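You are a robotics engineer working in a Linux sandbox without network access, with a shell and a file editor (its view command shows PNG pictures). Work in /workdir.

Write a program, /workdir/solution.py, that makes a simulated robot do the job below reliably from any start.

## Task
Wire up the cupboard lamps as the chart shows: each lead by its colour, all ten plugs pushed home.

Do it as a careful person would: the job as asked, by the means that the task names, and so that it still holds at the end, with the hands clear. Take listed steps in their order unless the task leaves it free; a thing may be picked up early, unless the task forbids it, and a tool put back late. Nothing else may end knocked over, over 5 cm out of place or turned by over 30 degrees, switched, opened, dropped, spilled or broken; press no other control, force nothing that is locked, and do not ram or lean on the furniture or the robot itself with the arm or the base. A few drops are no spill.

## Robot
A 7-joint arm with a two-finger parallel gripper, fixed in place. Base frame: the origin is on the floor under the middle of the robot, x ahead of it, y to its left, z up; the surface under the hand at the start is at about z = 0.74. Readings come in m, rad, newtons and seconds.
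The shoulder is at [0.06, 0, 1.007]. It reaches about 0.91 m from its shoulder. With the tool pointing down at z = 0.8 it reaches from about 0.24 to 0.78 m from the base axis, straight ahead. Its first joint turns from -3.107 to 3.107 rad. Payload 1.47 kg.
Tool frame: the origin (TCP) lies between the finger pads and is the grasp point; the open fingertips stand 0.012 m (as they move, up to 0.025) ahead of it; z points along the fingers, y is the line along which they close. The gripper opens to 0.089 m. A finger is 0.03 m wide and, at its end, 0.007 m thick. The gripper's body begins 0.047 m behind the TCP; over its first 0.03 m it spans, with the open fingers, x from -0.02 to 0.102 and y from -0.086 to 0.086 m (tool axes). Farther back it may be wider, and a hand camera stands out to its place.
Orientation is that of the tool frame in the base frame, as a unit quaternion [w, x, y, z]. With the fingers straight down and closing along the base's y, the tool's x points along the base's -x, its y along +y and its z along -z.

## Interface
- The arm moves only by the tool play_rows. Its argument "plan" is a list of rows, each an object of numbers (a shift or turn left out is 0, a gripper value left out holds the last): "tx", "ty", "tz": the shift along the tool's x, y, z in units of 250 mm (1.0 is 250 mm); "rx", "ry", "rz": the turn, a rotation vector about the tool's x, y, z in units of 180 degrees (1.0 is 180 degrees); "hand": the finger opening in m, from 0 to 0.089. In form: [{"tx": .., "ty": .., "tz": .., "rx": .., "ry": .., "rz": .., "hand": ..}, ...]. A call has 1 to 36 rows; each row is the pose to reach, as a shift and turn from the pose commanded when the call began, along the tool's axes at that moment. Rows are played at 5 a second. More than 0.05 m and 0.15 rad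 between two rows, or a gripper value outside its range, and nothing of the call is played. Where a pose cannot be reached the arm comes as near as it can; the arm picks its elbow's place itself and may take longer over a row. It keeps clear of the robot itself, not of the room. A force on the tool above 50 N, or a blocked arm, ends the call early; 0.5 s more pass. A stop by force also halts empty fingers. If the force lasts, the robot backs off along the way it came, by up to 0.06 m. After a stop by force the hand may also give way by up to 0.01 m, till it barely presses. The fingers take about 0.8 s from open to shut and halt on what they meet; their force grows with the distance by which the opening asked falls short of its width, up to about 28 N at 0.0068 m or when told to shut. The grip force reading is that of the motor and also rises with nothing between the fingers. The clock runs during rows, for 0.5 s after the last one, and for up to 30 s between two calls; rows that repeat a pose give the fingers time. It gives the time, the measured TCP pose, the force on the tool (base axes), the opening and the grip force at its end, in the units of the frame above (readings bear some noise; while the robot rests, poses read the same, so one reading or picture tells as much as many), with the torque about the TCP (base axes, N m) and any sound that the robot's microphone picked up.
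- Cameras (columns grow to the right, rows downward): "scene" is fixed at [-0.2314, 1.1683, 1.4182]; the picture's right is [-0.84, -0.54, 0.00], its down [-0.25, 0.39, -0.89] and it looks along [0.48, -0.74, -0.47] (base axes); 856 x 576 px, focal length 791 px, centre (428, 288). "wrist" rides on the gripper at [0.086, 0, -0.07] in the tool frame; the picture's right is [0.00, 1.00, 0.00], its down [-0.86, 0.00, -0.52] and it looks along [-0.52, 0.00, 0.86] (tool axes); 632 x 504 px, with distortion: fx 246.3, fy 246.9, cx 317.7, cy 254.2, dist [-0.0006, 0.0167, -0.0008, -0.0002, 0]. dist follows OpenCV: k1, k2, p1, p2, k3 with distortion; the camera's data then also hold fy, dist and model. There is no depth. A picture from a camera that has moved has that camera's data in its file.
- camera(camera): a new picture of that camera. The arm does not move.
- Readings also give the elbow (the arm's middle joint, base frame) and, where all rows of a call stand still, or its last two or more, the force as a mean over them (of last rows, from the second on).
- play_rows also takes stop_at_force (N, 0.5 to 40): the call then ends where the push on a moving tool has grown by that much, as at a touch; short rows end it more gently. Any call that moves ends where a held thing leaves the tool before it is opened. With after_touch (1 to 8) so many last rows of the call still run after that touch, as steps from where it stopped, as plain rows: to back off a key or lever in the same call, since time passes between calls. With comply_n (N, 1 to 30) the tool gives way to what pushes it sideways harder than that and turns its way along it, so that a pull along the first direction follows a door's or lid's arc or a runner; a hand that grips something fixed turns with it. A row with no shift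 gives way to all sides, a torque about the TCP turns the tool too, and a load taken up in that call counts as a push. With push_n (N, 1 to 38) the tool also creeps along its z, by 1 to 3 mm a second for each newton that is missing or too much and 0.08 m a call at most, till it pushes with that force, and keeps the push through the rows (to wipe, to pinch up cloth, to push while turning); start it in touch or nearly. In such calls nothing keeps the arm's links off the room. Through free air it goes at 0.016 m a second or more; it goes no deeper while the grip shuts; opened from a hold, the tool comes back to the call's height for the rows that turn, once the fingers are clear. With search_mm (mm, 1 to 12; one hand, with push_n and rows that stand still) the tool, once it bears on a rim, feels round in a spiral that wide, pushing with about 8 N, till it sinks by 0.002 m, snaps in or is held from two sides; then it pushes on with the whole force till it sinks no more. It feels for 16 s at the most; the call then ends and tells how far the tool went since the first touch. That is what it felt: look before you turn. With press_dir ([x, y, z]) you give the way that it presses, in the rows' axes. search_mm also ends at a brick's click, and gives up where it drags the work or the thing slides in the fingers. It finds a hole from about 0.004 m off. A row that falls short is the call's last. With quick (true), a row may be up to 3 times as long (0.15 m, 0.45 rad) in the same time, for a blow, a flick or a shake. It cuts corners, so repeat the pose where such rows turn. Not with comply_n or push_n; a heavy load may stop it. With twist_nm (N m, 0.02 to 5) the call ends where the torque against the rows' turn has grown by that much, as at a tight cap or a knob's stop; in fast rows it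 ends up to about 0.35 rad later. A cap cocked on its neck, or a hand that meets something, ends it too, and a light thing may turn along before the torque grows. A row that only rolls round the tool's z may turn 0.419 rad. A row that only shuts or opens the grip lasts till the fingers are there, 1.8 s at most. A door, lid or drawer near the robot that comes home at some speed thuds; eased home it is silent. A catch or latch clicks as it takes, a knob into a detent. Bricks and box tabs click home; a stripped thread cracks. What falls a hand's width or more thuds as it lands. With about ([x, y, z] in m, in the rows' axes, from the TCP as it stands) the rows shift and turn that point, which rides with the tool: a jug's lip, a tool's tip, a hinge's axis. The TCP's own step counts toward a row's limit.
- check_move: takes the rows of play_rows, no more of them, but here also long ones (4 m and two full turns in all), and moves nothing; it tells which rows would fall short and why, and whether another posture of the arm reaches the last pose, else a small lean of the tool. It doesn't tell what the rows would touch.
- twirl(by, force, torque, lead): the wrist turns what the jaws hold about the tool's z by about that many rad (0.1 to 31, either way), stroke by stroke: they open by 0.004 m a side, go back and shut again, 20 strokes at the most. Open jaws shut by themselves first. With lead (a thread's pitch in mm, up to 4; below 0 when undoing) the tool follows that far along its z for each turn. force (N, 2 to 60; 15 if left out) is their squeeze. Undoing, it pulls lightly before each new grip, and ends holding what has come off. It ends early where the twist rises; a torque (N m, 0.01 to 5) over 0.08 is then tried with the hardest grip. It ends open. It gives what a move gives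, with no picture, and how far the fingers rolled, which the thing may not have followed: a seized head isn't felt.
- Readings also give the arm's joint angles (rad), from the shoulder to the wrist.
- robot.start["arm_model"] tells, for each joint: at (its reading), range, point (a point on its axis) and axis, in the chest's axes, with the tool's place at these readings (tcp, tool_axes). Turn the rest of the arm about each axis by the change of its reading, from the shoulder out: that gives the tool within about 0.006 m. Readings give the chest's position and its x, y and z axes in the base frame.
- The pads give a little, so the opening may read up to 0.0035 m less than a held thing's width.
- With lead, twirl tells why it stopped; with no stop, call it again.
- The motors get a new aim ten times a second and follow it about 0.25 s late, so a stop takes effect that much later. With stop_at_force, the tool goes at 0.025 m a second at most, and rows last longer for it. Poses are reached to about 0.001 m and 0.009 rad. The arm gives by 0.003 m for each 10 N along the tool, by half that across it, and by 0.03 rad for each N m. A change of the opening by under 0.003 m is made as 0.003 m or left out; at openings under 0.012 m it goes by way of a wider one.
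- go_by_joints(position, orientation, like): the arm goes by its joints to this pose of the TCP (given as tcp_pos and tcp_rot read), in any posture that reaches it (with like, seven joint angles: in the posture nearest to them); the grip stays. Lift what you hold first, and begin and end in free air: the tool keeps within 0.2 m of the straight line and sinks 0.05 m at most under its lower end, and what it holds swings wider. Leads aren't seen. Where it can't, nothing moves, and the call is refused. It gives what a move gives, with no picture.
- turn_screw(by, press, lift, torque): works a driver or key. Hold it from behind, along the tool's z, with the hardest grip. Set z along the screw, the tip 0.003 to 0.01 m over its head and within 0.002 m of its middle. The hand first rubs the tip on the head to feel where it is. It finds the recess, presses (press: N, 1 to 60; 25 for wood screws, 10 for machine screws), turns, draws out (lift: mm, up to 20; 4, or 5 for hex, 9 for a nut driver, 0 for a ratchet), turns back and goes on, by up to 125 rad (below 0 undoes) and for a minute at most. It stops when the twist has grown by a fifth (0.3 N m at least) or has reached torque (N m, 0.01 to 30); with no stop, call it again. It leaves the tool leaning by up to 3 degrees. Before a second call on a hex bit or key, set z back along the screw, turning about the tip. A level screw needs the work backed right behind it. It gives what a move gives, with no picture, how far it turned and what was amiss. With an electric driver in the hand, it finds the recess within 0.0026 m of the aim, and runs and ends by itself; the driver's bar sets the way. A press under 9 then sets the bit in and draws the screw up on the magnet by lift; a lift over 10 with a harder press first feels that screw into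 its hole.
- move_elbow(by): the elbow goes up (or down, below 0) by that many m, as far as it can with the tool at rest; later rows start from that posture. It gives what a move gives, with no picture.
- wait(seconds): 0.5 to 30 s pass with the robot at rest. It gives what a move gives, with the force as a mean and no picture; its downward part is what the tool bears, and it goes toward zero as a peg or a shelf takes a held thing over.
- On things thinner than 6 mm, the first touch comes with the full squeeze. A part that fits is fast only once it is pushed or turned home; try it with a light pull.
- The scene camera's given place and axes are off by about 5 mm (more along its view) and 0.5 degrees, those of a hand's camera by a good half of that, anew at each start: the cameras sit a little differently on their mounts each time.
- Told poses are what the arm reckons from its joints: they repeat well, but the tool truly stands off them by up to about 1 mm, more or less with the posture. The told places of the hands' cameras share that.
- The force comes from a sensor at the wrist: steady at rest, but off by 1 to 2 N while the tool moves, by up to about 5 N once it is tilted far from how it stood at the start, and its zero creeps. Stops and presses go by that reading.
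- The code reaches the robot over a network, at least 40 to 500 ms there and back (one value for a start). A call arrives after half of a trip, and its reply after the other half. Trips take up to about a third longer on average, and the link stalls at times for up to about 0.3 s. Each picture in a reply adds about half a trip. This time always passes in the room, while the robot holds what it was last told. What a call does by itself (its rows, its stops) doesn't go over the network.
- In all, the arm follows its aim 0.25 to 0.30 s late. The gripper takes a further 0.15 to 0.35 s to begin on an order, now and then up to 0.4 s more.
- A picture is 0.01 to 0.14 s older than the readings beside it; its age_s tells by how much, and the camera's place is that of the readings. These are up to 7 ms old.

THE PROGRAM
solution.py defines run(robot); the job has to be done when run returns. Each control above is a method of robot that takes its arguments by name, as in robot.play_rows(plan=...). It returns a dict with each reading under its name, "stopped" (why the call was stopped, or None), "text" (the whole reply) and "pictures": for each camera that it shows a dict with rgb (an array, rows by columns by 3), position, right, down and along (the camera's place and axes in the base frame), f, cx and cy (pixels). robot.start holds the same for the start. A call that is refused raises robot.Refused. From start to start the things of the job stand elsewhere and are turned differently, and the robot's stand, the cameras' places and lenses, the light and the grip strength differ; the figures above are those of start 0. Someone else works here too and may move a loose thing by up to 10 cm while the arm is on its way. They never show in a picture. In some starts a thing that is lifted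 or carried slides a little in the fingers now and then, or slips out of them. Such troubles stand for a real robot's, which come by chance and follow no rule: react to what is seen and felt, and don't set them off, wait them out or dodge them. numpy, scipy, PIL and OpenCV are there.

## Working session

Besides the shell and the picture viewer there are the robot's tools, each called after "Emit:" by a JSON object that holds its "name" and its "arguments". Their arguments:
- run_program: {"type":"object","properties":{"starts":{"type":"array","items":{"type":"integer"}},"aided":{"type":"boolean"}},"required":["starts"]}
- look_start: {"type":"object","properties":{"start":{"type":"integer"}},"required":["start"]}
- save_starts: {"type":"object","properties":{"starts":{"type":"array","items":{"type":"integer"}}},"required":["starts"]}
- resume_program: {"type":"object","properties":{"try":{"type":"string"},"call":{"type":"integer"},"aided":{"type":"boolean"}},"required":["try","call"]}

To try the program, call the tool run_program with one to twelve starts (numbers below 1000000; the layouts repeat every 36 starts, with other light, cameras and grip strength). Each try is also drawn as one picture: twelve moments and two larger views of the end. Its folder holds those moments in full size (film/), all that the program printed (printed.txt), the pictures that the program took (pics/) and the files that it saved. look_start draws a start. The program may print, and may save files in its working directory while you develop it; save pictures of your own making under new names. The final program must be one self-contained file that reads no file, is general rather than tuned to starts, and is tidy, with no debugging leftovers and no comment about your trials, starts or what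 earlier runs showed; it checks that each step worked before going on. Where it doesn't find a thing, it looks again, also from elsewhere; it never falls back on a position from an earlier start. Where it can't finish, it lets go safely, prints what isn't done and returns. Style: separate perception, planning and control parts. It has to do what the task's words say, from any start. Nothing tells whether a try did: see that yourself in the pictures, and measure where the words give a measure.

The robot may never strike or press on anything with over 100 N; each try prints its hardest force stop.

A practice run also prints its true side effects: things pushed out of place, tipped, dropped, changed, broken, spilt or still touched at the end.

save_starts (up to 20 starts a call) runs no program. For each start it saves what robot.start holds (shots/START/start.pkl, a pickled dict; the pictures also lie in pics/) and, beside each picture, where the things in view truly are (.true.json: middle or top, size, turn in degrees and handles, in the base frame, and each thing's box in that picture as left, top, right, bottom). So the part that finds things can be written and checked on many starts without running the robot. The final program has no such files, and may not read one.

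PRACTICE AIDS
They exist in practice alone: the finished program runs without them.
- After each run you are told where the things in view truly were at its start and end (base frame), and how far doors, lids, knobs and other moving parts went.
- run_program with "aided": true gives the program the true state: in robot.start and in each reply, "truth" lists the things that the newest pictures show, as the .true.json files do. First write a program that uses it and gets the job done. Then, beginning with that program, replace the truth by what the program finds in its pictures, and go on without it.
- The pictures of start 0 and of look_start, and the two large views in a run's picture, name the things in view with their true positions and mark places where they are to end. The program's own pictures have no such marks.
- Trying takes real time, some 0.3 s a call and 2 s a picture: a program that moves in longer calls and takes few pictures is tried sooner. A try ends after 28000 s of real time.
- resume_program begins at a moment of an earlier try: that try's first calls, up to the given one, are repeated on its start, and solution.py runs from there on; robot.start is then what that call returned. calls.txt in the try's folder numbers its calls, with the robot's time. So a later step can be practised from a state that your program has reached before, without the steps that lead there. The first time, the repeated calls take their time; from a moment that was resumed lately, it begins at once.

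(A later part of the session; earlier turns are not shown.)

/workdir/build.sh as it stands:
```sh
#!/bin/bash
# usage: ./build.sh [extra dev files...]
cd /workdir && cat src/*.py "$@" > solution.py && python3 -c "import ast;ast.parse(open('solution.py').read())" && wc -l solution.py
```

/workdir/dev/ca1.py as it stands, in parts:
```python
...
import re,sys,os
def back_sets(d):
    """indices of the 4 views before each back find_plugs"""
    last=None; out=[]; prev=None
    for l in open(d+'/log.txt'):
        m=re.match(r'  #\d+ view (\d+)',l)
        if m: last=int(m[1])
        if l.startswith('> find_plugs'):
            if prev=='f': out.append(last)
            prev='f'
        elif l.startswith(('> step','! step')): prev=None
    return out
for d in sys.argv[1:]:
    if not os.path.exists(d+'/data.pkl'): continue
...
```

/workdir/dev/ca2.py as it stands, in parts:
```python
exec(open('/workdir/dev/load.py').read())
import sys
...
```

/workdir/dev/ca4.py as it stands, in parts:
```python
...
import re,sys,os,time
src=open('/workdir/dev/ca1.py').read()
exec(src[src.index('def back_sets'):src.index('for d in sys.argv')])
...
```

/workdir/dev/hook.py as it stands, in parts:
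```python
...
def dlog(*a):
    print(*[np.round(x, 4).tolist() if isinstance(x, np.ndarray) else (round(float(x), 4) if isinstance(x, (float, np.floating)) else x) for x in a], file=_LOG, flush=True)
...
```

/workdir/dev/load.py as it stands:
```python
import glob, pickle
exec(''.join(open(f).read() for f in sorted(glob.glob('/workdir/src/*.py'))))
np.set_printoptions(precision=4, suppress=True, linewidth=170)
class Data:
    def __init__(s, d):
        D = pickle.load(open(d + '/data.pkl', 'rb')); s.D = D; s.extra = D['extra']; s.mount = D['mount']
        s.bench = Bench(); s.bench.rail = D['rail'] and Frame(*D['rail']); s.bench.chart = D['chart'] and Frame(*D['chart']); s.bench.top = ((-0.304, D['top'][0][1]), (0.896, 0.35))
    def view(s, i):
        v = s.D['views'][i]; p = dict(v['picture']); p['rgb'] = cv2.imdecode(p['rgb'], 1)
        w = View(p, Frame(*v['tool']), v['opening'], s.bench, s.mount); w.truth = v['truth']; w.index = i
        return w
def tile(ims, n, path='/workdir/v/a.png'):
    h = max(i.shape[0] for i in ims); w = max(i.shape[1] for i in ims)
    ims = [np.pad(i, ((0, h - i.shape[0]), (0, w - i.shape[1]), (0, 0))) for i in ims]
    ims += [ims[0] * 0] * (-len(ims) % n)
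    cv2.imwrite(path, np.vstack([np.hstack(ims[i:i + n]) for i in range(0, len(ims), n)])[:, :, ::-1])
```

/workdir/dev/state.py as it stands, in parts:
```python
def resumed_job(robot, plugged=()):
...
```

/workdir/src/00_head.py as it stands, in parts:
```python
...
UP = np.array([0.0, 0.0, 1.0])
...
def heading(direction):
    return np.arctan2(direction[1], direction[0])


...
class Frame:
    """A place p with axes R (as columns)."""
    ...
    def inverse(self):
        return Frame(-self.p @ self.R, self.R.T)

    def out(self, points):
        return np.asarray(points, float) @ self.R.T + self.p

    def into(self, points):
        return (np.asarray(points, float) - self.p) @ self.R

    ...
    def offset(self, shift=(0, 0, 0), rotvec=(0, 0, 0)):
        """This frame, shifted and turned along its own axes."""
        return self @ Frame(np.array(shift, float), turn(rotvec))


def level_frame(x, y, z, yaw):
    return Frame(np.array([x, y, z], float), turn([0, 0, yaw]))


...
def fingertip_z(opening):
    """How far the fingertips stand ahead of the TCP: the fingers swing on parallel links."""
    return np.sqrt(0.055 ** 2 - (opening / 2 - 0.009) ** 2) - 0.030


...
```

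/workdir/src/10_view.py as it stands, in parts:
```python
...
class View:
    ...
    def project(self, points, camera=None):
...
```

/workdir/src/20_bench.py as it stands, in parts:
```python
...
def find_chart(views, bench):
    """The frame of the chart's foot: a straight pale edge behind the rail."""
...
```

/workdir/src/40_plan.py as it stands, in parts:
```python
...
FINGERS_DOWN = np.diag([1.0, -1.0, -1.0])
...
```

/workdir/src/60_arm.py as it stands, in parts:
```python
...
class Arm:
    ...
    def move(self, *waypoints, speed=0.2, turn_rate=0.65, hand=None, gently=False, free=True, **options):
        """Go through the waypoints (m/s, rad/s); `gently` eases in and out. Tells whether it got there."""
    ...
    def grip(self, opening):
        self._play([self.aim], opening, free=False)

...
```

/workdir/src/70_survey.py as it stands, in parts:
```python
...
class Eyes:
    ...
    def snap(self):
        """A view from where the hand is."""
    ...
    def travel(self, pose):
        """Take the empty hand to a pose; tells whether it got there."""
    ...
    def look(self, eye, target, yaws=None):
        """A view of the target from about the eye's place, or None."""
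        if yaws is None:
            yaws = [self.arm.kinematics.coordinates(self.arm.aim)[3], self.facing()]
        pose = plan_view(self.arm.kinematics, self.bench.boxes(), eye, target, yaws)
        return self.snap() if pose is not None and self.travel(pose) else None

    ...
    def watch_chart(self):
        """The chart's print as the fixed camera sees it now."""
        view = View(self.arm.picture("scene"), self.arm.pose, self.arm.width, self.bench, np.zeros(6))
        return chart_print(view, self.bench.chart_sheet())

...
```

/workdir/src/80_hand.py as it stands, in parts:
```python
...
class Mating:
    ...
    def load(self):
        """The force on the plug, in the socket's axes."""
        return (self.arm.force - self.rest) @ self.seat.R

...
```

View /workdir/runs/040_start68/film.png

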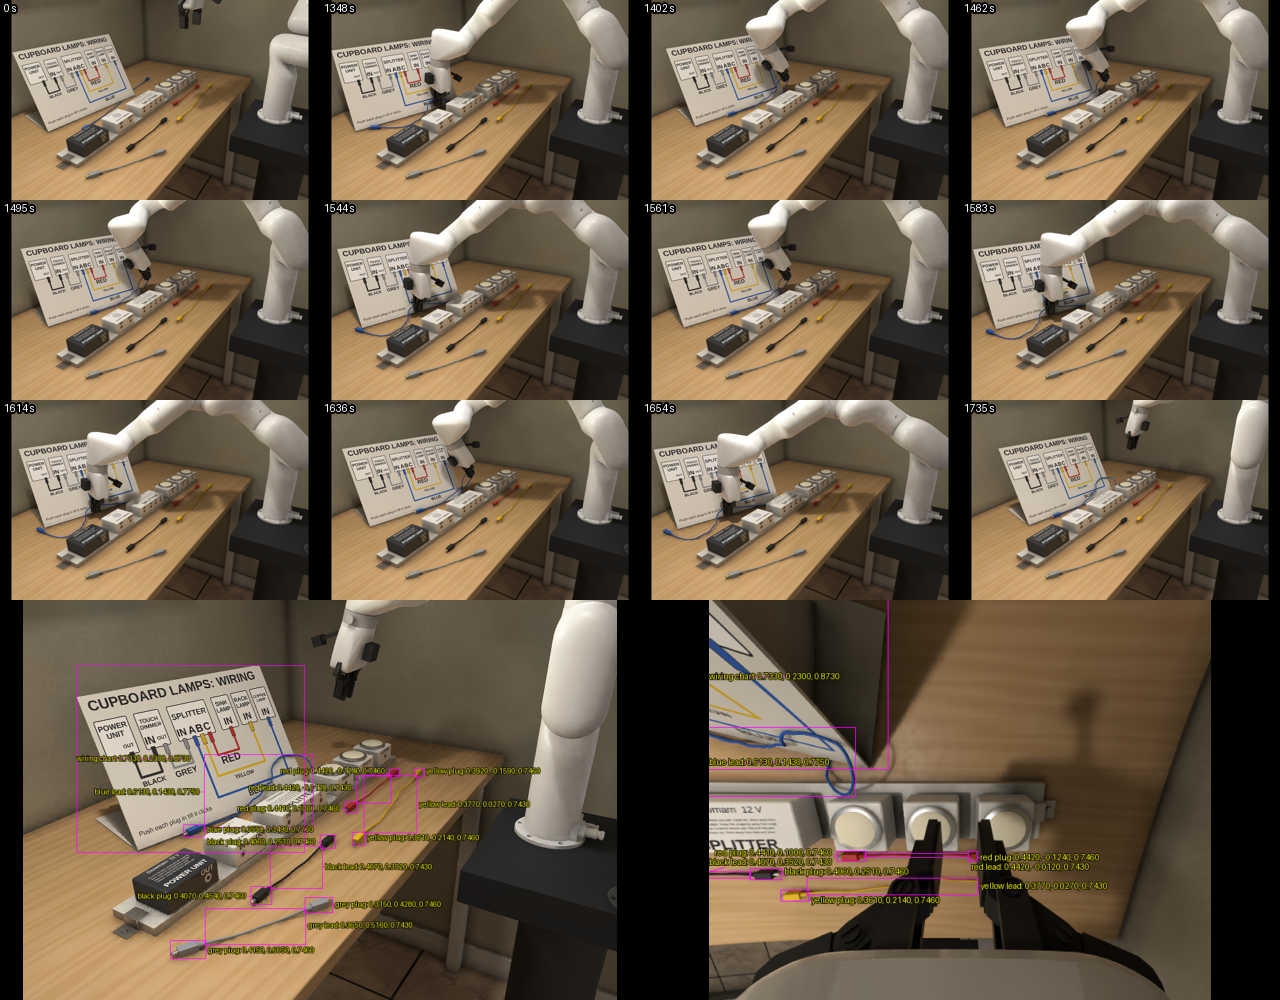

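```bash
cd /workdir; cat dev/ca2.py; grep -n "pinch\|rock" runs/040_start68/log.txt | cut -c1-80; python3 - <<'EOF'
exec(open('/workdir/dev/load.py').read())
src=open('/workdir/dev/ca1.py').read()
exec(src[src.index('def back_sets'):src.index('for d in sys.argv')])
import re
print(back_sets('runs/040_start68'))
EOF
```

```text
exec(open('/workdir/dev/load.py').read())
import sys
ims=[]
for a in sys.argv[1:]:
    d,last=a.split(':'); d='runs/'+d; last=int(last)
    D=Data(d); b=D.bench
    b.chart=find_chart([D.view(i) for i in range(last-6,last-3)],b)
    vs=[D.view(i) for i in range(last-3,last+1)]
    xs,ys=np.arange(-0.2,0.4,0.0012),np.arange(0.12,-0.16,-0.0012)
    pts=grid(b.chart,xs,ys,0.002)
    im,seen=mosaic(vs,[v.rgb for v in vs],[v.open_sight for v in vs],pts)
    im=np.ascontiguousarray(im.astype(np.uint8)); cv2.putText(im,a,(5,15),0,0.5,(255,0,0))
    ims.append(im)
tile(ims,3)
59:* pinch blue 0.136 chart [0.6823, 0.325, 0.74] -99.0011
171:* pinch blue 0.156 chart [0.683, 0.3157, 0.74] -99.5011
206:* pinch blue 0.156 chart [0.6833, 0.3159, 0.74] -99.5011
241:* pinch blue 0.157 chart [0.6839, 0.3148, 0.74] -99.0011
657:* rock True
685:* pinch blue 0.205 chart [0.6965, 0.352, 0.74] -108.0011
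900:* pinch blue 0.157 chart [0.6394, 0.2578, 0.74] -104.0011
901:! step  SETBACK the pinched cord is out of reach
927:* pinch blue 0.158 chart [0.6394, 0.2581, 0.74] -104.0011
928:! step  SETBACK the pinched cord is out of reach
[20, 31, 42, 53, 64, 75, 86]
```

```bash
cd /workdir; cat > dev/ca7.py <<'EOF'
exec(open('/workdir/dev/load.py').read())
import sys
d='runs/'+sys.argv[1]; D=Data(d); b=D.bench; ims=[]
for last in map(int,sys.argv[2:]):
    b.chart=find_chart([D.view(i) for i in range(last-6,last-3)],b)
    c=b.chart.out([0.2,0.01,0.01])
    vs=[D.view(i) for i in range(last-3,last+1)]
    vs.sort(key=lambda v:np.linalg.norm(v.camera.p-c))
    for v in vs[:2]:
        u=v.project(c[None])
        u=np.array(u[0] if isinstance(u,tuple) else u).ravel()[:2]
        crop=cv2.getRectSubPix(np.clip(v.rgb,0,255).astype(np.uint8),(160,140),(float(u[0]),float(u[1])))
        im=cv2.resize(crop,None,fx=3,fy=3,interpolation=cv2.INTER_CUBIC); cv2.putText(im,str(last),(5,15),0,0.5,(255,0,0)); ims.append(im)
tile(ims,2)
EOF
grep -n "def project" -A8 src/10_view.py; python3 dev/ca7.py 040_start68 20 64 75
```

```text
49:    def project(self, points, camera=None):
50-        local = (camera or self.camera).into(points)
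51-        depth = np.maximum(local[..., 2], 1e-3)
52-        x, y = np.clip(local[..., 0] / depth, -4, 4), np.clip(local[..., 1] / depth, -4, 4)
53-        k1, k2, p1, p2, k3 = self.dist
54-        r2 = x * x + y * y
55-        gain = 1 + r2 * (k1 + r2 * (k2 + r2 * k3))
56-        bent = [x * gain + 2 * p1 * x * y + p2 * (r2 + 2 * x * x), y * gain + p1 * (r2 + 2 * y * y) + 2 * p2 * x * y]
57-        return np.stack(bent, axis=-1) * self.focal + self.centre
```

View /workdir/v/a.png

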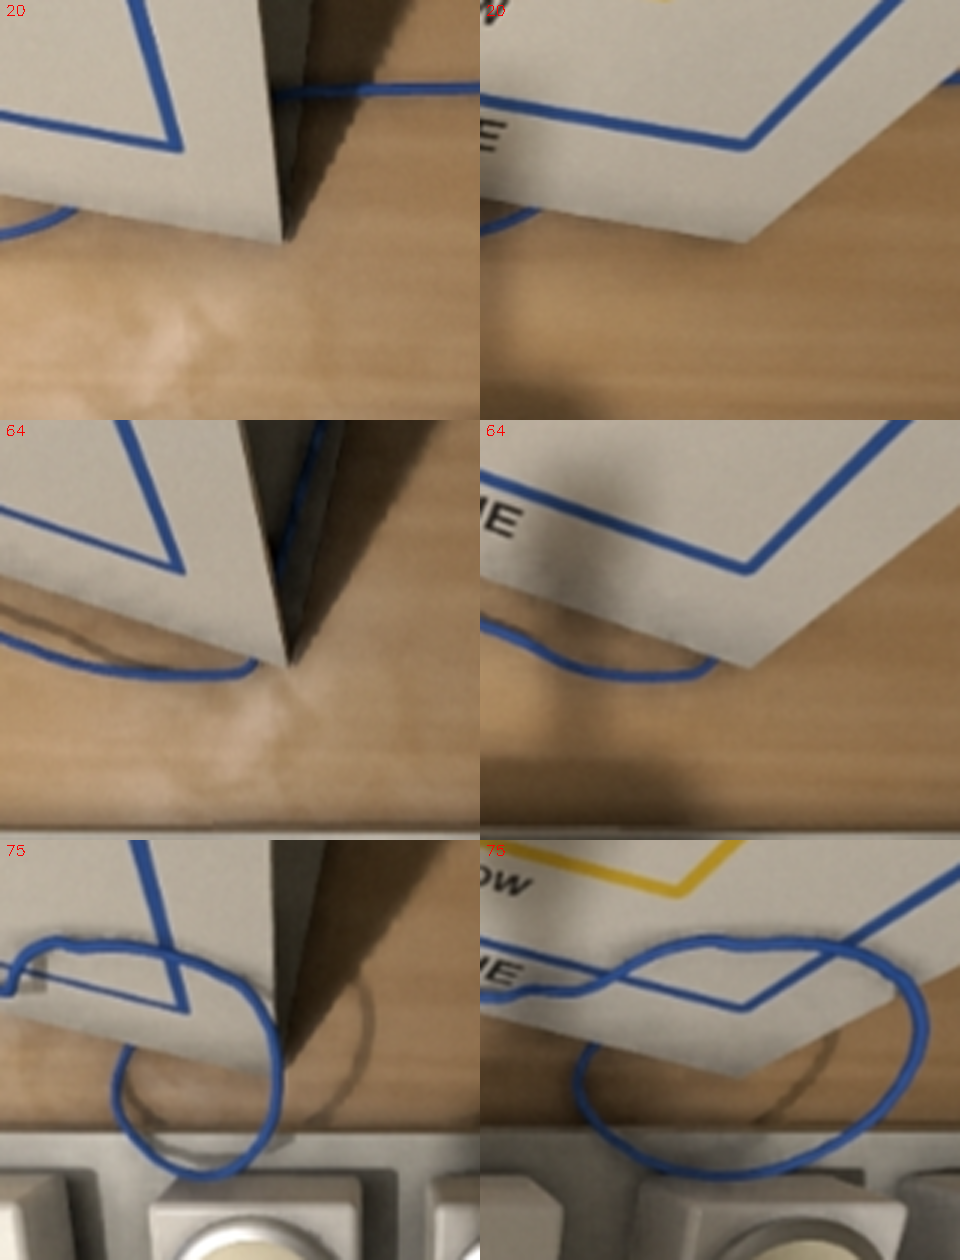

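```bash
cd /workdir; for d in runs/0{16,17,18,19,20,21,22,23,24,27,28,30,32,33}_start{5,32,41,68,77}; do [ -d $d ] && echo "$d: $(wc -l < $d/calls.txt) calls | $(tail -c 300 $d/printed.txt | tail -2 | tr '\n' ' ' | cut -c1-170)"; done; head -c 1500 dev/x5.py; echo ....; head -c 1800 dev/x9.py
```

```text
runs/016_start5:  calls | 
runs/017_start5: 59 calls | 
runs/017_start32: 57 calls | 
runs/018_start5: 88 calls | 
runs/019_start5: 157 calls | 
runs/020_start32: 110 calls | 
runs/021_start32: 109 calls | 
runs/022_start32: 109 calls | 
runs/023_start32: 130 calls | 
runs/024_start5: 145 calls | 
runs/027_start5: 162 calls | <run_path>.Setback: the cord is still pinched under the chart  
runs/027_start32: 158 calls | <run_path>.Setback: the pinched cord was lost or could not be moved  
runs/028_start5: 71 calls | 
runs/030_start5: 380 calls | Setback with blue: the pinched cord was lost or could not be moved. Not done: no plug is home in power unit OUT, dimmer IN, dimmer OUT, splitter IN, splitter B, splitter 
runs/030_start32: 275 calls | Setback with blue: no plug that can be taken is in sight. Not done: no plug is home in power unit OUT, dimmer IN, dimmer OUT, splitter IN, splitter A, splitter B, splitte
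runs/032_start32: 307 calls | Setback with blue: the pinched cord is out of reach. Not done: no plug is home in power unit OUT, dimmer IN, dimmer OUT, splitter IN, splitter A, splitter B, splitter C, 
runs/032_start41: 316 calls | Setback with blue: no plug that can be taken is in sight. Not done: no plug is home in power unit OUT, dimmer IN, dimmer OUT, splitter IN, splitter A, splitter B, splitte
runs/033_start41: 939 calls | Setback with blue: no plug that can be taken is in sight. Not done: no plug is home in power unit OUT, dimmer IN, dimmer OUT, splitter IN, splitter A, splitter B, splitte
runs/033_start68: 310 calls | Setback with blue: the pinched cord is out of reach. Not done: no plug is home in power unit OUT, dimmer IN, dimmer OUT, splitter IN, splitter A, splitter B, splitter C, 
runs/033_start77: 441 calls | Setback with blue: the fingers did not close on the cord. Not done: no plug is home in power unit OUT, dimmer IN, dimmer OUT, splitter IN, splitter B, splitter C, sink la
def run(robot):
    job = resumed_job(robot); arm, hand, b = job.arm, job.hand, job.bench
    C = b.chart; s = arm.aim
    def at(x, y, z): return Frame(C.out([x, y, z]), s.R)
    job.eyes.snap()
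    for p in [(0.15, -0.035, 0.05), (0.19, -0.03, 0.055), (0.22, -0.025, 0.06), (0.257, -0.021, 0.065), (0.30, -0.021, 0.10)]:
        arm.move(at(*p), speed=0.02); report(job, 'p'); job.eyes.snap()
....
def run(robot):
    job = Job(robot); eyes, arm = job.eyes, job.arm
    arm.move(raised(arm.aim, 1.2))
    for p, yaw, pitch in (((0.45, 0.25, 1.25), -1.3, 1.9), ((0.35, 0.2, 1.3), -2.0, 2.0), ((0.5, 0.2, 1.35), 0, 2.2)):
        pose = Frame(np.array(p), tool_axes(yaw, 0, pitch))
        arm.swing_to(pose) or arm.move(pose)
        eyes.snap()
    job.eyes.withdraw()bash: runs/016_start5/calls.txt: No such file or directory
tail: cannot open 'runs/016_start5/printed.txt' for reading: No such file or directory
```

```bash
cd /workdir; sed -i 's/np.arange(-0.2,0.4,0.0012),np.arange(0.12,-0.16,-0.0012)/np.arange(-0.36,0.42,0.0008),np.arange(0.13,-0.17,-0.0008)/; s/tile(ims,3)/tile(ims,1)/' dev/ca2.py; python3 dev/ca2.py 040_start68:20 040_start41:20 040_start60:20; cat dev/state.py dev/hook.py
```

```text
def resumed_job(robot, plugged=()):
    robot.start = dict(robot.start); robot.start.update({'arm_model': {'at': [-0.61069, -0.23073, 0.19391, 2.19911, 0.04782, 1.1692, 2.7009], 'range': [[-3.05433, 3.05433], [-2.02458, 2.05949], [-3.05433, 3.05433], [-0.05236, 3.15905], [-3.05433, 3.05433], [-1.65806, 3.10669], [-3.05433, 3.05433]], 'point': [[0.06, 0.0, 0.0], [0.06, 0.0, 0.0], [0.0051, 0.0384, 0.2852], [0.052, 0.018, 0.297], [0.3661, -0.126, 0.2345], [0.3661, -0.126, 0.2345], [0.4349, -0.1584, 0.1375]], 'axis': [[0.0, 0.0, 1.0], [0.5734, 0.8193, 0.0], [-0.1874, 0.1311, 0.9735], [0.409, 0.9115, -0.0441], [0.8327, -0.3925, -0.3906], [0.4263, 0.9046, -0.0001], [0.0003, -0.0002, -1.0]], 'slides': [False, False, False, False, False, False, False], 'tcp': [0.4349, -0.1585,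 -0.0123], 'tool_axes': [[-1.0, -0.0003, -0.0003], [-0.0003, 1.0, -0.0002], [0.0003, -0.0002, -1.0]]}, 'chest position': [0.0, 0.0001, 1.0071], 'chest axes': [[1.0, 0.0004, 0.0], [-0.0004, 1.0, 0.0], [0.0, 0.0, 1.0]]})
    job = Job(robot); b = job.bench
    b.rail = Frame(*map(np.array, [[0.629661260614725, 0.4912452333508997, 0.74], [[4.909177771090096e-05, 0.9999999987949987, 0.0], [-0.9999999987949987, 4.909177771090096e-05, 0.0], [0.0, 0.0, 1.0]]])); b.chart = Frame(*map(np.array, [[0.8478636213753292, 0.25957930613505786, 0.74], [[-0.17359983149438524, 0.9848162765232513, 0.0], [-0.9848162765232513, -0.17359983149438524, 0.0], [0.0, 0.0, 1.0]]])); b.top = [[-0.30799999999999994, -0.23599999999999988], [0.8960000000000011, 0.3]]
    job.eyes.mount = np.array([-9.661117373759197e-05, -0.0002635029965763208, -0.0002587929144151659, 0.0008596201983069416, -0.0015869426017709595, -0.0008023665833995756])
    job.wiring = {'black': ['power unit OUT', 'dimmer IN'], 'grey': ['dimmer OUT', 'splitter IN'], 'red': ['splitter C', 'sink lamp'], 'yellow': ['splitter B', 'rack lamp'], 'blue': ['splitter A', 'coffee lamp']}
    for c in plugged:
        for s in job.wiring.get(c, [c]): b.plugged[s] = [k for k, v in job.wiring.items() if s in v][0]
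    return job

# ---- dev hook ----
import pickle as _pk, time as _tm, traceback as _tb
_LOG = open('log.txt', 'w'); _VIEWS = []; _STATE = {}
def dlog(*a):
    print(*[np.round(x, 4).tolist() if isinstance(x, np.ndarray) else (round(float(x), 4) if isinstance(x, (float, np.floating)) else x) for x in a], file=_LOG, flush=True)
class _Spy:
    def __init__(s, r): s._r = r; s.start = r.start; s.Refused = r.Refused; s.n = 0; s.truth = None
    def __getattr__(s, name):
        f = getattr(s._r, name)
        def g(**k):
            s.n += 1
            try: o = f(**k)
            except Exception as e:
                dlog('#%d' % s.n, name, 'REFUSED', e); raise
            if name == 'camera': s.truth = o.get('truth')
            else:
                ex = [l[:150] for l in o['text'].split('\n') if not l.startswith(('clock','tcp_','chest','elbow','joints allow','width','finger_f','ft_f','moment','joint ang','mean force'))]
                dlog('  #%d' % s.n, name[:4], len(k.get('plan', [])), {a: b for a, b in k.items() if a in ('stop_at_force',)} or '', 't', o.get('clock'), o.get('tcp_pos'), 'ypr', np.round(np.degrees((Rotation.from_quat(np.roll(o['tcp_rot'], -1)) * Rotation.from_matrix(FINGERS_DOWN)).as_euler('ZYX')), 1), 'F', o.get('ft_force'), 'w', o.get('width'), 'q', np.round(o.get('joint angles', []), 1), ex or '')
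            return o
        return g
_snap = Eyes.snap
def _snap2(self):
    v = _snap(self); v.index = len(_VIEWS); pic = dict(v.picture); pic['rgb'] = cv2.imencode('.png', pic['rgb'])[1]
    _VIEWS.append(dict(picture=pic, tool=(v.tool.p, v.tool.R), opening=v.opening, truth=self.arm.robot.truth, call=self.arm.robot.n)); _STATE['eyes'] = self
    dlog('  #%d view %d' % (self.arm.robot.n, v.index))
    return v
Eyes.snap = _snap2
def _save():
    e = _STATE.get('eyes')
    if e is None: return
    b = e.bench; fr = lambda f: None if f is None else (f.p, f.R)
    _pk.dump(dict(views=_VIEWS, mount=e.mount, rail=fr(b.rail), chart=fr(b.chart), top=b.top, extra={k: v for k, v in _STATE.items() if k != 'eyes'}), open('data.pkl', 'wb'))
_run = run
def run(robot):
    t = _tm.time(); c = _tm.process_time()
    try: _run(_Spy(robot))
    except Exception:
        dlog(_tb.format_exc()); print(_tb.format_exc()[-600:])
    finally:
        dlog('real', _tm.time() - t, 'cpu', _tm.process_time() - c, 'rss', __import__('resource').getrusage(0).ru_maxrss // 1024); _save()
def _fmt(x):
    if isinstance(x, Frame): return 'F(%s ypr%s)' % (np.round(x.p, 4).tolist(), np.degrees(Rotation.from_matrix(x.R).as_euler('ZYX')).round(0).tolist())
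    if isinstance(x, Plug): return '%s %s m%.2f' % (x.colour, _fmt(x.frame), x.match)
    if isinstance(x, Landing): return 'L(%s %s c%.2f)' % (x.socket, _fmt(x.frame), x.cost)
    if isinstance(x, Route): return 'R(%s %s %s)' % (x.socket, _fmt(x.wary), _fmt(x.free))
    if isinstance(x, Grasp): return 'G(%s c%.1f)' % (_fmt(x.tool), x.cost)
    if isinstance(x, (list, tuple)): return '[' + ', '.join(_fmt(y) for y in x[:12]) + ']'
    if isinstance(x, np.ndarray): return str(np.round(x, 4).tolist()) if x.size < 8 else 'arr'
    if isinstance(x, (float, np.floating)): return '%.4f' % x
    if isinstance(x, (str, int, bool, np.bool_, dict, type(None))): return str(x)
    return '_'
def _trace(owner, name, args=None):
    f = globals()[name] if owner is None else getattr(owner, name)
    static = owner is not None and isinstance(owner.__dict__[name], staticmethod)
    def g(*a, **k):
        shown = ' '.join(_fmt(a[i]) for i in (args or ()) if i < len(a))
        try: r = f(*a, **k)
        except Setback as e:
            dlog('!', name, shown, 'SETBACK', e); raise
        dlog('>', name, shown, '->', _fmt(r)); return r
    if owner is None: globals()[name] = g
    else: setattr(owner, name, staticmethod(g) if static else g)
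exec(TRACES) if 'TRACES' in globals() else None
```

View /workdir/v/a.png

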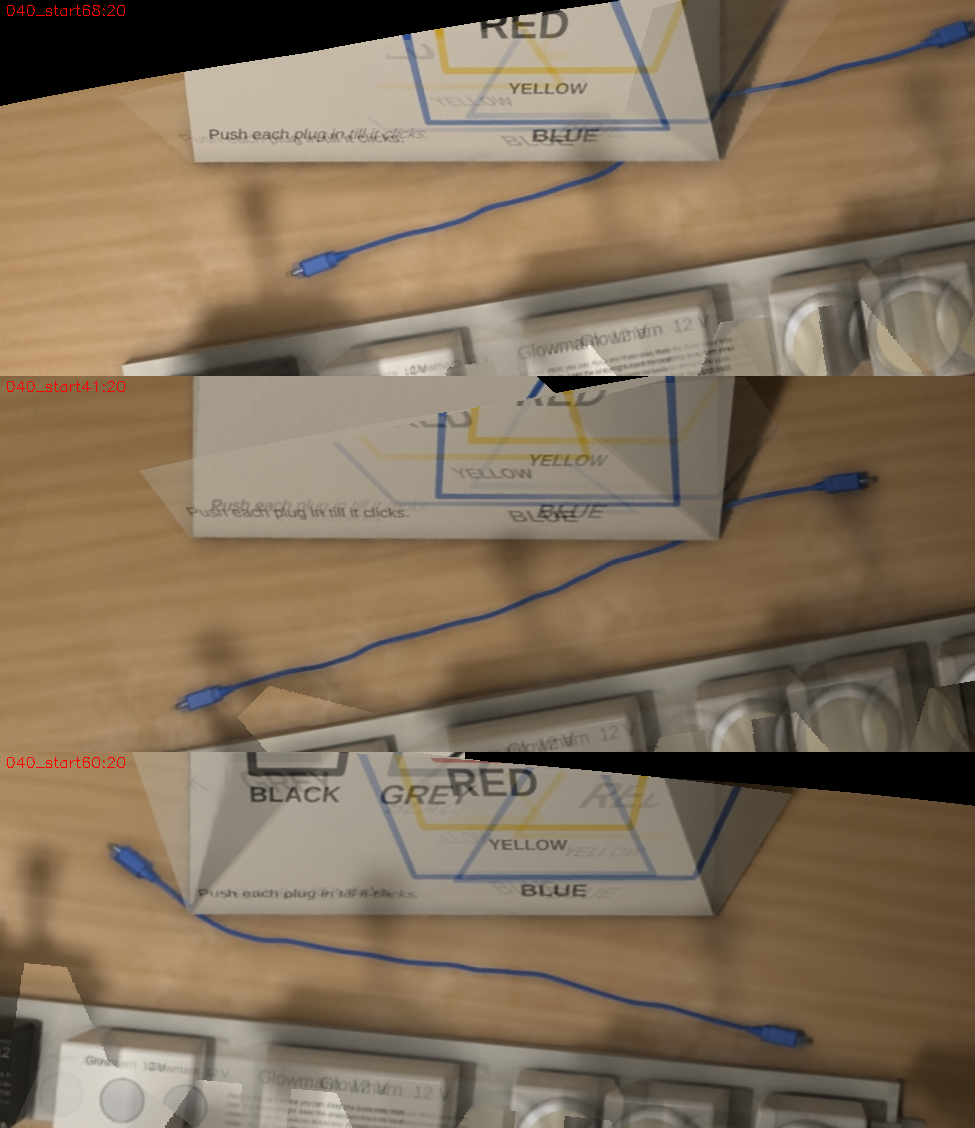

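```bash
cd /workdir; cat dev/mkstate.py; grep -n "view 20\|view 21" runs/040_start68/log.txt runs/040_start41/log.txt; sed -n 55,62p runs/040_start68/calls.txt | cut -c1-150; grep -n "def find_chart" -A42 src/20_bench.py
```

```text
#!/usr/bin/env python3
"""mkstate.py RUN : write dev/state.py with the surveyed state of that run embedded"""
import sys,pickle,re
run=sys.argv[1]; s=int(re.search(r'start(\d+)',run).group(1))
D=pickle.load(open(f'/workdir/runs/{run}/data.pkl','rb'))
S=pickle.load(open(f'/workdir/shots/{s%36}/start.pkl','rb'))
import numpy as np
L=lambda x:[np.asarray(y).tolist() for y in x]
st={k:S[k] for k in ('arm_model','chest position','chest axes')}
import json
st=json.loads(json.dumps(st,default=lambda a:np.asarray(a).tolist()))
open('/workdir/dev/state.py','w').write(f'''
def resumed_job(robot, plugged=()):
    robot.start = dict(robot.start); robot.start.update({st!r})
    job = Job(robot); b = job.bench
    b.rail = Frame(*map(np.array, {L(D['rail'])!r})); b.chart = Frame(*map(np.array, {L(D['chart'])!r})); b.top = {np.array(D['top']).tolist()!r}
    job.eyes.mount = np.array({D['mount'].tolist()!r})
    job.wiring = {{'black': ['power unit OUT', 'dimmer IN'], 'grey': ['dimmer OUT', 'splitter IN'], 'red': ['splitter C', 'sink lamp'], 'yellow': ['splitter B', 'rack lamp'], 'blue': ['splitter A', 'coffee lamp']}}
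    for c in plugged:
        for s in job.wiring.get(c, [c]): b.plugged[s] = [k for k, v in job.wiring.items() if s in v][0]
    return job
''')
runs/040_start68/log.txt:57:  #54 view 20
runs/040_start68/log.txt:147:  #142 view 21
runs/040_start41/log.txt:56:  #53 view 20
runs/040_start41/log.txt:92:  #87 view 21
55 82.4 s go_by_joints
56 82.5 s camera
57 88.6 s go_by_joints
58 90.0 s play_rows
59 91.5 s play_rows
60 93.8 s play_rows
61 95.5 s play_rows
62 96.3 s play_rows
127:def find_chart(views, bench):
128-    """The frame of the chart's foot: a straight pale edge behind the rail."""
129-    def pattern(x, y):
130-        return (np.abs(x) < CHART_WIDTH / 2) & (y > 0)
131-
132-    images = [np.clip(view.paleness, 0, 1) * (1 - view.evidence["blue"]) * ramp(view.relative[..., 2], -0.5, -0.15)
133-              for view in views]
134-    frame, score = match_on_table(
135-        views, images, [view.open_sight & (view.rail_range > 5) for view in views], bench.rail,
136-        ((-0.3, 0.9), (0.05, 0.4)), 0.002, pattern, ((-0.25, 0.25), (-0.028, 0.024)), step=0.003)
137-    return frame if score > 0.6 else None
138-
139-
140-INKS = {"black": (0.82, 0.82, 0.8), "grey": (0.36, 0.33, 0.28), "red": (0.2, 0.8, 0.78),
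141-        "yellow": (0.0, 0.2, 0.8), "blue": (0.82, 0.6, 0.2)}  # the share of red, green and blue light they take
142-
143-
144-def read_chart(view, sheet):
145-    """For each colour, the two sockets that the chart joins with it; None if it can't be read.
146-
147-    The chart draws the terminals side by side in the order of the sockets, each with its lead below it.
148-    """
149-    points = grid(sheet, np.arange(-0.19, 0.2, 0.001), np.arange(0.11, 0.21, 0.001))
150-    picture = blur(view.sample(view.rgb, points), 0.6)
151-    paper = blur(cv2.morphologyEx(picture, cv2.MORPH_CLOSE, np.ones((31, 31), np.uint8)), 3)
152-    names = [colour for colour in COLOURS for _ in range(2)]
153-    votes = Counter()
154-    for row in 1 - picture / np.maximum(paper, 1):
155-        strength = row.max(axis=1)
156-        strokes, count = label(strength > 0.2)
157-        if count == len(SOCKETS):
158-            inks = np.array([row[np.argmax(strength * (strokes == i + 1))] for i in range(count)])
159-            misfit = np.linalg.norm(inks[:, None] - [INKS[name] for name in names], axis=2)
160-            terminals, choices = linear_sum_assignment(misfit)
161-            if misfit[terminals, choices].max() < 0.45:
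162-                votes[tuple(names[i] for i in choices)] += 1
163-    if not votes or max(votes.values()) < max(6, 0.8 * sum(votes.values())):
164-        return None
165-    colours = max(votes, key=votes.get)
166-    return {colour: [socket for socket, c in zip(SOCKETS, colours) if c == colour] for colour in COLOURS}
167-
168-
169-PRINT_STEP = 0.002
```

```bash
cd /workdir; python3 dev/mkstate.py 040_start68; cp dev/state.py dev/state68.py; python3 dev/mkstate.py 040_start41; cp dev/state.py dev/state41.py
cat > dev/y1.py <<'EOF'
def run(robot):
    job = resumed_job(robot); arm, eyes, b = job.arm, job.eyes, job.bench
    kin = arm.kinematics
    C = b.chart = level_frame(0.6823, 0.325, 0.74, np.radians(-99.0)); along = 0.132; half = 0.21
    def tr():
        t = arm.robot.truth or []; t = t['things'] if isinstance(t, dict) else t
        return [(x['name'][:4], np.round(C.into(x['centre']) * 1000).astype(int).tolist()[:2]) for x in t if 'chart' in x['name'] or x['name'] == 'blue plug']
    def closed(x, y, z):
        return C.offset((x, y, z)) @ Frame(np.array([0, 0, fingertip_z(0)]), FINGERS_DOWN).inverse()
    pts = [(along - r * np.cos(a), -r * np.sin(a)) for r, a in ((0.11, 0.14), (0.085, 0.35), (0.065, 0.8), (0.055, 1.4), (0.055, 2.0))]
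    eyes.travel(closed(*pts[0], 0.06)); arm.grip(0.0)
    arm.move(closed(*pts[0], 0.001), speed=0.025, stop_at_force=4)
    arm.move(*[closed(*p, 0.001) for p in pts[1:]], speed=0.025, stop_at_force=8)
    arm.move(closed(*pts[-1], 0.1), speed=0.08)
    def scrape(x, w, phi, z, y=-0.001):
        f = C.offset((x, y, z), UP * (phi - np.pi / 2))
        return f @ Frame(np.array([-0.015, w / 2, fingertip_z(w)]), FINGERS_DOWN).inverse()
    phi = np.radians(14); w = 0.089; x0 = half + 0.002 - w * np.cos(phi)
    dlog('* travel', eyes.travel(scrape(x0, w, phi, 0.1, -0.03)))
    arm.grip(w); eyes.snap(); dlog('*', tr())
    arm.move(scrape(x0, w, phi, 0.03, -0.003), speed=0.05, stop_at_force=5); eyes.snap()
    arm.move(scrape(x0, w, phi, 0.001), speed=0.015, stop_at_force=4, free=False); eyes.snap()
    for i, w in enumerate(np.arange(0.084, 0.003, -0.005)):
        arm.move(scrape(half - w * np.cos(phi), w, phi, 0.001), hand=w, free=False, speed=0.025)
        dlog('* w', w, arm.width, arm.reply['finger_force'], arm.force)
        if i % 3 == 1: eyes.snap()
    eyes.snap()
    eyes.watch_chart(); dlog('*', tr())
EOF
./build.sh dev/state68.py dev/y1.py dev/hook.py
```

```text
2193 solution.py
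```

Emit:
{"name": "resume_program", "arguments": {"try": "040_start68", "call": 54, "aided": true}}

```text
start 68: the program ran to its end; ended at 137 s after 39 calls; force stops 0; side effects: pel blue lead is still touched; picture: runs/041_start68/film.png
truly, at the start (base frame, m): black lead middle [0.407, 0.352, 0.743]; black plug middle [0.407, 0.454, 0.746], turned -89.0 degrees; black plug middle [0.406, 0.251, 0.746], turned -89.0 degrees; grey lead middle [0.365, 0.516, 0.743]; grey plug middle [0.415, 0.605, 0.746], turned -120.0 degrees; grey plug middle [0.315, 0.428, 0.746], turned -122.0 degrees; red lead middle [0.442, -0.012, 0.743]; red plug middle [0.441, 0.1, 0.746], turned -95.0 degrees; red plug middle [0.442, -0.124, 0.746], turned -91.0 degrees; yellow lead middle [0.377, 0.027, 0.743]; yellow plug middle [0.361, 0.214, 0.746], turned -170.0 degrees; yellow plug middle [0.392, -0.159, 0.746], turned -155.0 degrees; blue lead middle [0.67, 0.177, 0.744]; blue plug middle [0.62, 0.443, 0.746], turned 65.0 degrees; blue plug middle [0.716, -0.089, 0.746], turned 124.0 degrees
truly, at the end (base frame, m): black lead middle [0.407, 0.352, 0.743]; black plug middle [0.407, 0.454, 0.746], turned -89.0 degrees; black plug middle [0.406, 0.251, 0.746], turned -89.0 degrees; grey lead middle [0.365, 0.516, 0.743]; grey plug middle [0.415, 0.605, 0.746], turned -120.0 degrees; grey plug middle [0.315, 0.428, 0.746], turned -122.0 degrees; red lead middle [0.442, -0.012, 0.743]; red plug middle [0.441, 0.1, 0.746], turned -95.0 degrees; red plug middle [0.442, -0.124, 0.746], turned -91.0 degrees; yellow lead middle [0.377, 0.027, 0.743]; yellow plug middle [0.361, 0.214, 0.746], turned -170.0 degrees; yellow plug middle [0.392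, -0.159, 0.746], turned -155.0 degrees; blue lead middle [0.668, 0.117, 0.744]; blue plug middle [0.718, -0.076, 0.746], turned 156.0 degrees; wiring chart middle [0.778, 0.282, 0.873], turned -95.0 degrees
```

```bash
cd /workdir; grep -v "view" runs/041_start68/log.txt | cut -c1-190 | sed -n 1,70p; python3 - <<'EOF'
exec(open('/workdir/dev/load.py').read())
D=Data('runs/041_start68'); n=len(D.D['views']); print(n)
ims=[cv2.imdecode(v['picture']['rgb'],1)[60:400,110:530] for v in D.D['views']]
tile([ims[i] for i in (0,2,3,4,5,6,7,8,9)],3)
EOF
```

```text
  #1 go_b 0  t 81.3 [0.6636, 0.3046, 0.9205] ypr [-98.9, 0.2, -0.0] F [0.3, -0.1, 0.1] w 0.0224 q [0.5, 0.8, -0.0, 1.0, 0.0, 1.3, 2.2] 
  #2 play 5  t 83.0 [0.6635, 0.3045, 0.8246] ypr [-98.9, 0.2, -0.1] F [0.1, -0.1, 0.0] w 0.0224 q [0.5, 0.9, -0.0, 1.2, 0.0, 1.1, 2.2] 
  #3 play 1  t 84.4 [0.6635, 0.3045, 0.8247] ypr [-98.9, 0.2, -0.0] F [0.2, 0.0, 0.0] w 0.0 q [0.5, 0.9, -0.0, 1.2, 0.0, 1.1, 2.2] 
  #4 play 13 {'stop_at_force': 4} t 87.8 [0.6634, 0.3048, 0.7668] ypr [-99.0, 0.2, -0.0] F [-0.2, 0.2, -0.1] w 0.0 q [0.5, 1.0, -0.0, 1.2, 0.0, 1.0, 2.2] ["stopped in row 13: the force on th
  #5 play 31 {'stop_at_force': 8} t 94.6 [0.6083, 0.1801, 0.7651] ypr [-98.9, 0.2, -0.0] F [0.6, 0.5, -0.2] w 0.0 q [0.4, 0.6, -0.1, 1.8, 0.1, 0.7, 2.0] 
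  #6 play 8  t 96.8 [0.6086, 0.1799, 0.8638] ypr [-98.9, 0.2, -0.0] F [0.6, 0.0, -0.3] w 0.0 q [0.4, 0.5, -0.1, 1.7, 0.1, 1.0, 2.0] 
  #7 go_b 0  t 103.2 [0.6216, 0.1594, 0.8651] ypr [-175.1, 0.1, -0.1] F [0.1, -0.3, 0.0] w 0.0 q [0.3, 0.5, 0.0, 1.7, -0.0, 1.0, -3.0] 
  #8 play 3  t 104.5 [0.622, 0.16, 0.8528] ypr [-175.1, 0.1, -0.1] F [-0.1, -0.1, 0.1] w 0.022 q [0.3, 0.5, 0.0, 1.7, -0.0, 0.9, -2.9] 
* travel True
  #9 play 1  t 106.3 [0.622, 0.16, 0.8528] ypr [-175.1, 0.1, -0.1] F [0.1, -0.2, 0.1] w 0.0888 q [0.3, 0.5, 0.0, 1.7, -0.0, 0.9, -2.9] 
* [('blue', [-11, -95]), ('blue', [391, 96]), ('wiri', [9, 95])]
  #11 play 9 {'stop_at_force': 5} t 110.1 [0.6452, 0.1559, 0.791] ypr [-175.1, 0.0, 0.0] F [0.0, 0.1, -0.2] w 0.0888 q [0.2, 0.7, 0.0, 1.6, -0.0, 0.8, -3.0] ["stopped in row 8: the force on 
  #13 play 14 {'stop_at_force': 4} t 111.8 [0.6467, 0.1559, 0.7847] ypr [-175.1, 0.1, 0.0] F [-0.1, 0.2, -0.1] w 0.0888 q [0.2, 0.7, 0.0, 1.6, -0.0, 0.8, -3.0] ["stopped in row 5: the force 
  #15 play 7  t 114.0 [0.6496, 0.1549, 0.7551] ypr [-175.1, 0.1, -0.1] F [0.2, 0.0, 0.1] w 0.084 q [0.2, 0.7, 0.0, 1.6, -0.0, 0.8, -3.0] 
* w 0.084 0.084 0.0 [0.2, 0.0, 0.1]
  #16 play 2  t 115.6 [0.6484, 0.1529, 0.7569] ypr [-175.1, 0.1, -0.1] F [0.0, 0.1, 0.1] w 0.0788 q [0.2, 0.7, 0.0, 1.6, -0.0, 0.8, -3.0] 
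* w 0.079 0.0788 0.0 [0.0, 0.1, 0.1]
  #18 play 2  t 116.8 [0.6481, 0.15, 0.7583] ypr [-175.1, 0.1, -0.1] F [0.3, -0.1, 0.1] w 0.074 q [0.2, 0.7, 0.0, 1.6, -0.0, 0.8, -3.0] 
* w 0.074 0.074 0.1 [0.3, -0.1, 0.1]
  #19 play 2  t 117.8 [0.6469, 0.1482, 0.7606] ypr [-175.1, 0.1, -0.1] F [0.4, 0.1, -0.1] w 0.0688 q [0.2, 0.7, 0.0, 1.6, -0.0, 0.8, -3.0] 
* w 0.069 0.0688 0.1 [0.4, 0.1, -0.1]
  #20 play 2  t 118.8 [0.6456, 0.1462, 0.7614] ypr [-175.1, 0.1, -0.1] F [0.2, 0.0, -0.2] w 0.064 q [0.2, 0.7, 0.0, 1.6, -0.0, 0.8, -3.0] 
* w 0.064 0.064 0.1 [0.2, 0.0, -0.2]
  #22 play 2  t 120.6 [0.6458, 0.1434, 0.7628] ypr [-175.1, 0.2, -0.2] F [0.7, 0.6, 1.0] w 0.0592 q [0.2, 0.7, 0.0, 1.7, -0.0, 0.8, -3.0] 
* w 0.059 0.0592 0.5 [0.7, 0.6, 1.0]
  #23 play 2  t 122.1 [0.6444, 0.141, 0.7638] ypr [-175.1, -0.2, -0.0] F [0.7, 1.2, 0.5] w 0.0544 q [0.2, 0.7, 0.0, 1.7, -0.0, 0.8, -3.0] 
* w 0.054 0.0544 0.7 [0.7, 1.2, 0.5]
  #24 play 2  t 123.7 [0.6434, 0.1395, 0.7645] ypr [-175.1, -0.1, -0.1] F [1.0, 1.4, 1.0] w 0.0496 q [0.2, 0.7, 0.0, 1.7, -0.0, 0.8, -3.0] 
* w 0.049 0.0496 1.2 [1.0, 1.4, 1.0]
  #26 play 2  t 125.4 [0.6425, 0.1366, 0.765] ypr [-175.1, -0.1, -0.3] F [0.3, 1.4, 0.9] w 0.044 q [0.2, 0.7, 0.0, 1.7, -0.0, 0.8, -3.0] 
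* w 0.044 0.044 1.0 [0.3, 1.4, 0.9]
  #27 play 2  t 126.5 [0.641, 0.1348, 0.7654] ypr [-175.1, 0.2, 0.1] F [0.4, 1.2, 0.4] w 0.0392 q [0.2, 0.7, 0.0, 1.7, -0.0, 0.8, -3.0] 
* w 0.039 0.0392 1.0 [0.4, 1.2, 0.4]
  #28 play 2  t 127.5 [0.6401, 0.1319, 0.7656] ypr [-175.1, 0.2, 0.1] F [0.2, 0.7, -0.1] w 0.0344 q [0.2, 0.7, 0.0, 1.7, -0.0, 0.8, -3.0] 
* w 0.034 0.0344 0.3 [0.2, 0.7, -0.1]
  #30 play 2  t 128.7 [0.639, 0.1302, 0.7665] ypr [-175.1, 0.2, 0.1] F [0.3, 0.5, -0.3] w 0.0296 q [0.2, 0.7, 0.0, 1.7, -0.0, 0.8, -3.0] 
* w 0.029 0.0296 0.0 [0.3, 0.5, -0.3]
  #31 play 2  t 130.3 [0.6382, 0.1273, 0.7665] ypr [-175.1, 0.2, 0.0] F [0.5, 0.9, 0.4] w 0.0236 q [0.2, 0.7, 0.0, 1.7, -0.0, 0.8, -3.0] 
* w 0.024 0.0236 0.7 [0.5, 0.9, 0.4]
  #32 play 2  t 131.8 [0.6369, 0.125, 0.7662] ypr [-175.1, 0.2, 0.0] F [-0.4, 0.0, -0.1] w 0.0188 q [0.2, 0.7, 0.1, 1.7, -0.1, 0.8, -3.0] 
* w 0.019 0.0188 0.0 [-0.4, 0.0, -0.1]
  #34 play 2  t 133.6 [0.6356, 0.123, 0.7662] ypr [-175.1, 0.2, 0.0] F [0.2, 0.5, -0.1] w 0.0136 q [0.1, 0.7, 0.1, 1.7, -0.1, 0.8, -3.0] 
* w 0.014 0.0136 0.4 [0.2, 0.5, -0.1]
  #35 play 2  t 135.2 [0.6353, 0.12, 0.7663] ypr [-175.0, -0.0, 0.1] F [0.0, 0.3, 0.0] w 0.0096 q [0.1, 0.7, 0.1, 1.7, -0.1, 0.8, -3.0] 
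* w 0.009 0.0096 0.0 [0.0, 0.3, 0.0]
  #36 play 2  t 136.2 [0.634, 0.1185, 0.7665] ypr [-175.0, 0.0, 0.0] F [0.6, 0.8, -0.2] w 0.004 q [0.1, 0.6, 0.1, 1.7, -0.1, 0.8, -3.0] 
* w 0.004 0.004 2.0 [0.6, 0.8, -0.2]
* [('blue', [390, 98]), ('wiri', [27, 101])]
real 92.5918 cpu 0.5278 rss 115
10
```

View /workdir/v/a.png

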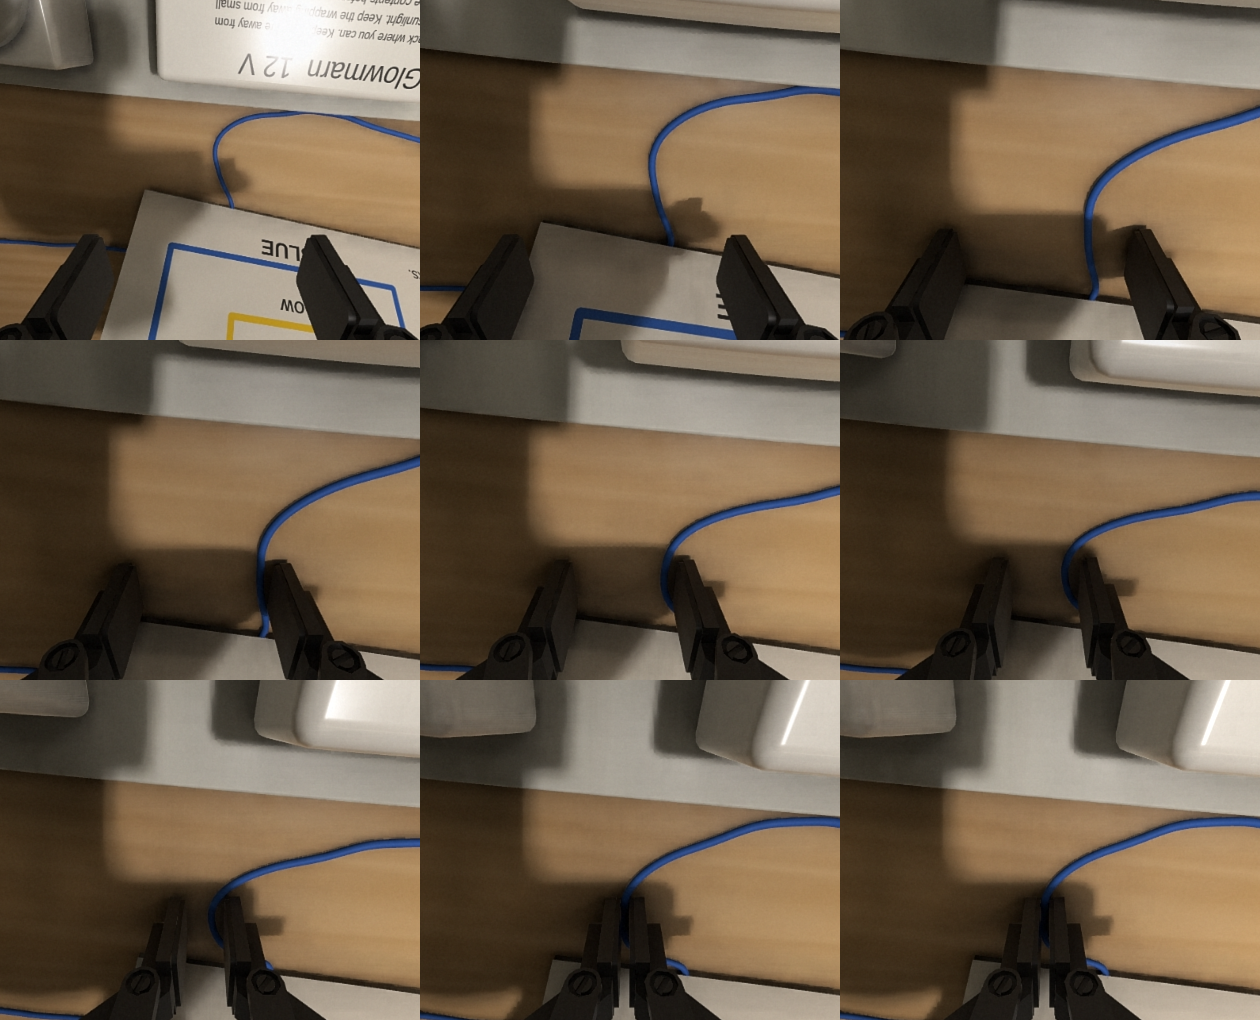

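```bash
cd /workdir; cat > dev/y2.py <<'EOF'
def run(robot):
    job = resumed_job(robot); arm, eyes, b = job.arm, job.eyes, job.bench
    kin = arm.kinematics
    C = b.chart = level_frame(0.6823, 0.325, 0.74, np.radians(-99.0)); along = 0.132; half = 0.21
    def tr():
        t = arm.robot.truth or []; t = t['things'] if isinstance(t, dict) else t
        return [(x['name'][:4], np.round(C.into(x['centre']) * 1000).astype(int).tolist()[:2]) for x in t if 'chart' in x['name'] or x['name'] == 'blue plug']
    def closed(x, y, z):
        return C.offset((x, y, z)) @ Frame(np.array([0, 0, fingertip_z(0)]), FINGERS_DOWN).inverse()
    pts = [(along - r * np.cos(a), -r * np.sin(a)) for r, a in ((0.11, 0.14), (0.085, 0.35), (0.065, 0.8), (0.055, 1.4), (0.06, 2.2))]
    pts += [(half + 0.02, -0.02), (half + 0.1, 0.0)]
    eyes.travel(closed(*pts[0], 0.06)); arm.grip(0.0)
    arm.move(closed(*pts[0], 0.001), speed=0.025, stop_at_force=6)
    arm.move(*[closed(*p, 0.001) for p in pts[1:]], speed=0.025, stop_at_force=8)
    arm.move(closed(*pts[-1], 0.1), speed=0.08)
    view = eyes.look(C.out([0.2, -0.06, 0.17]), C.out([0.22, 0, 0]), [heading(C.R[:, 1])]); dlog('*', tr())
    eyes.watch_chart(); dlog('*', tr())
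EOF
./build.sh dev/state68.py dev/y2.py dev/hook.py
```

```text
2182 solution.py
```

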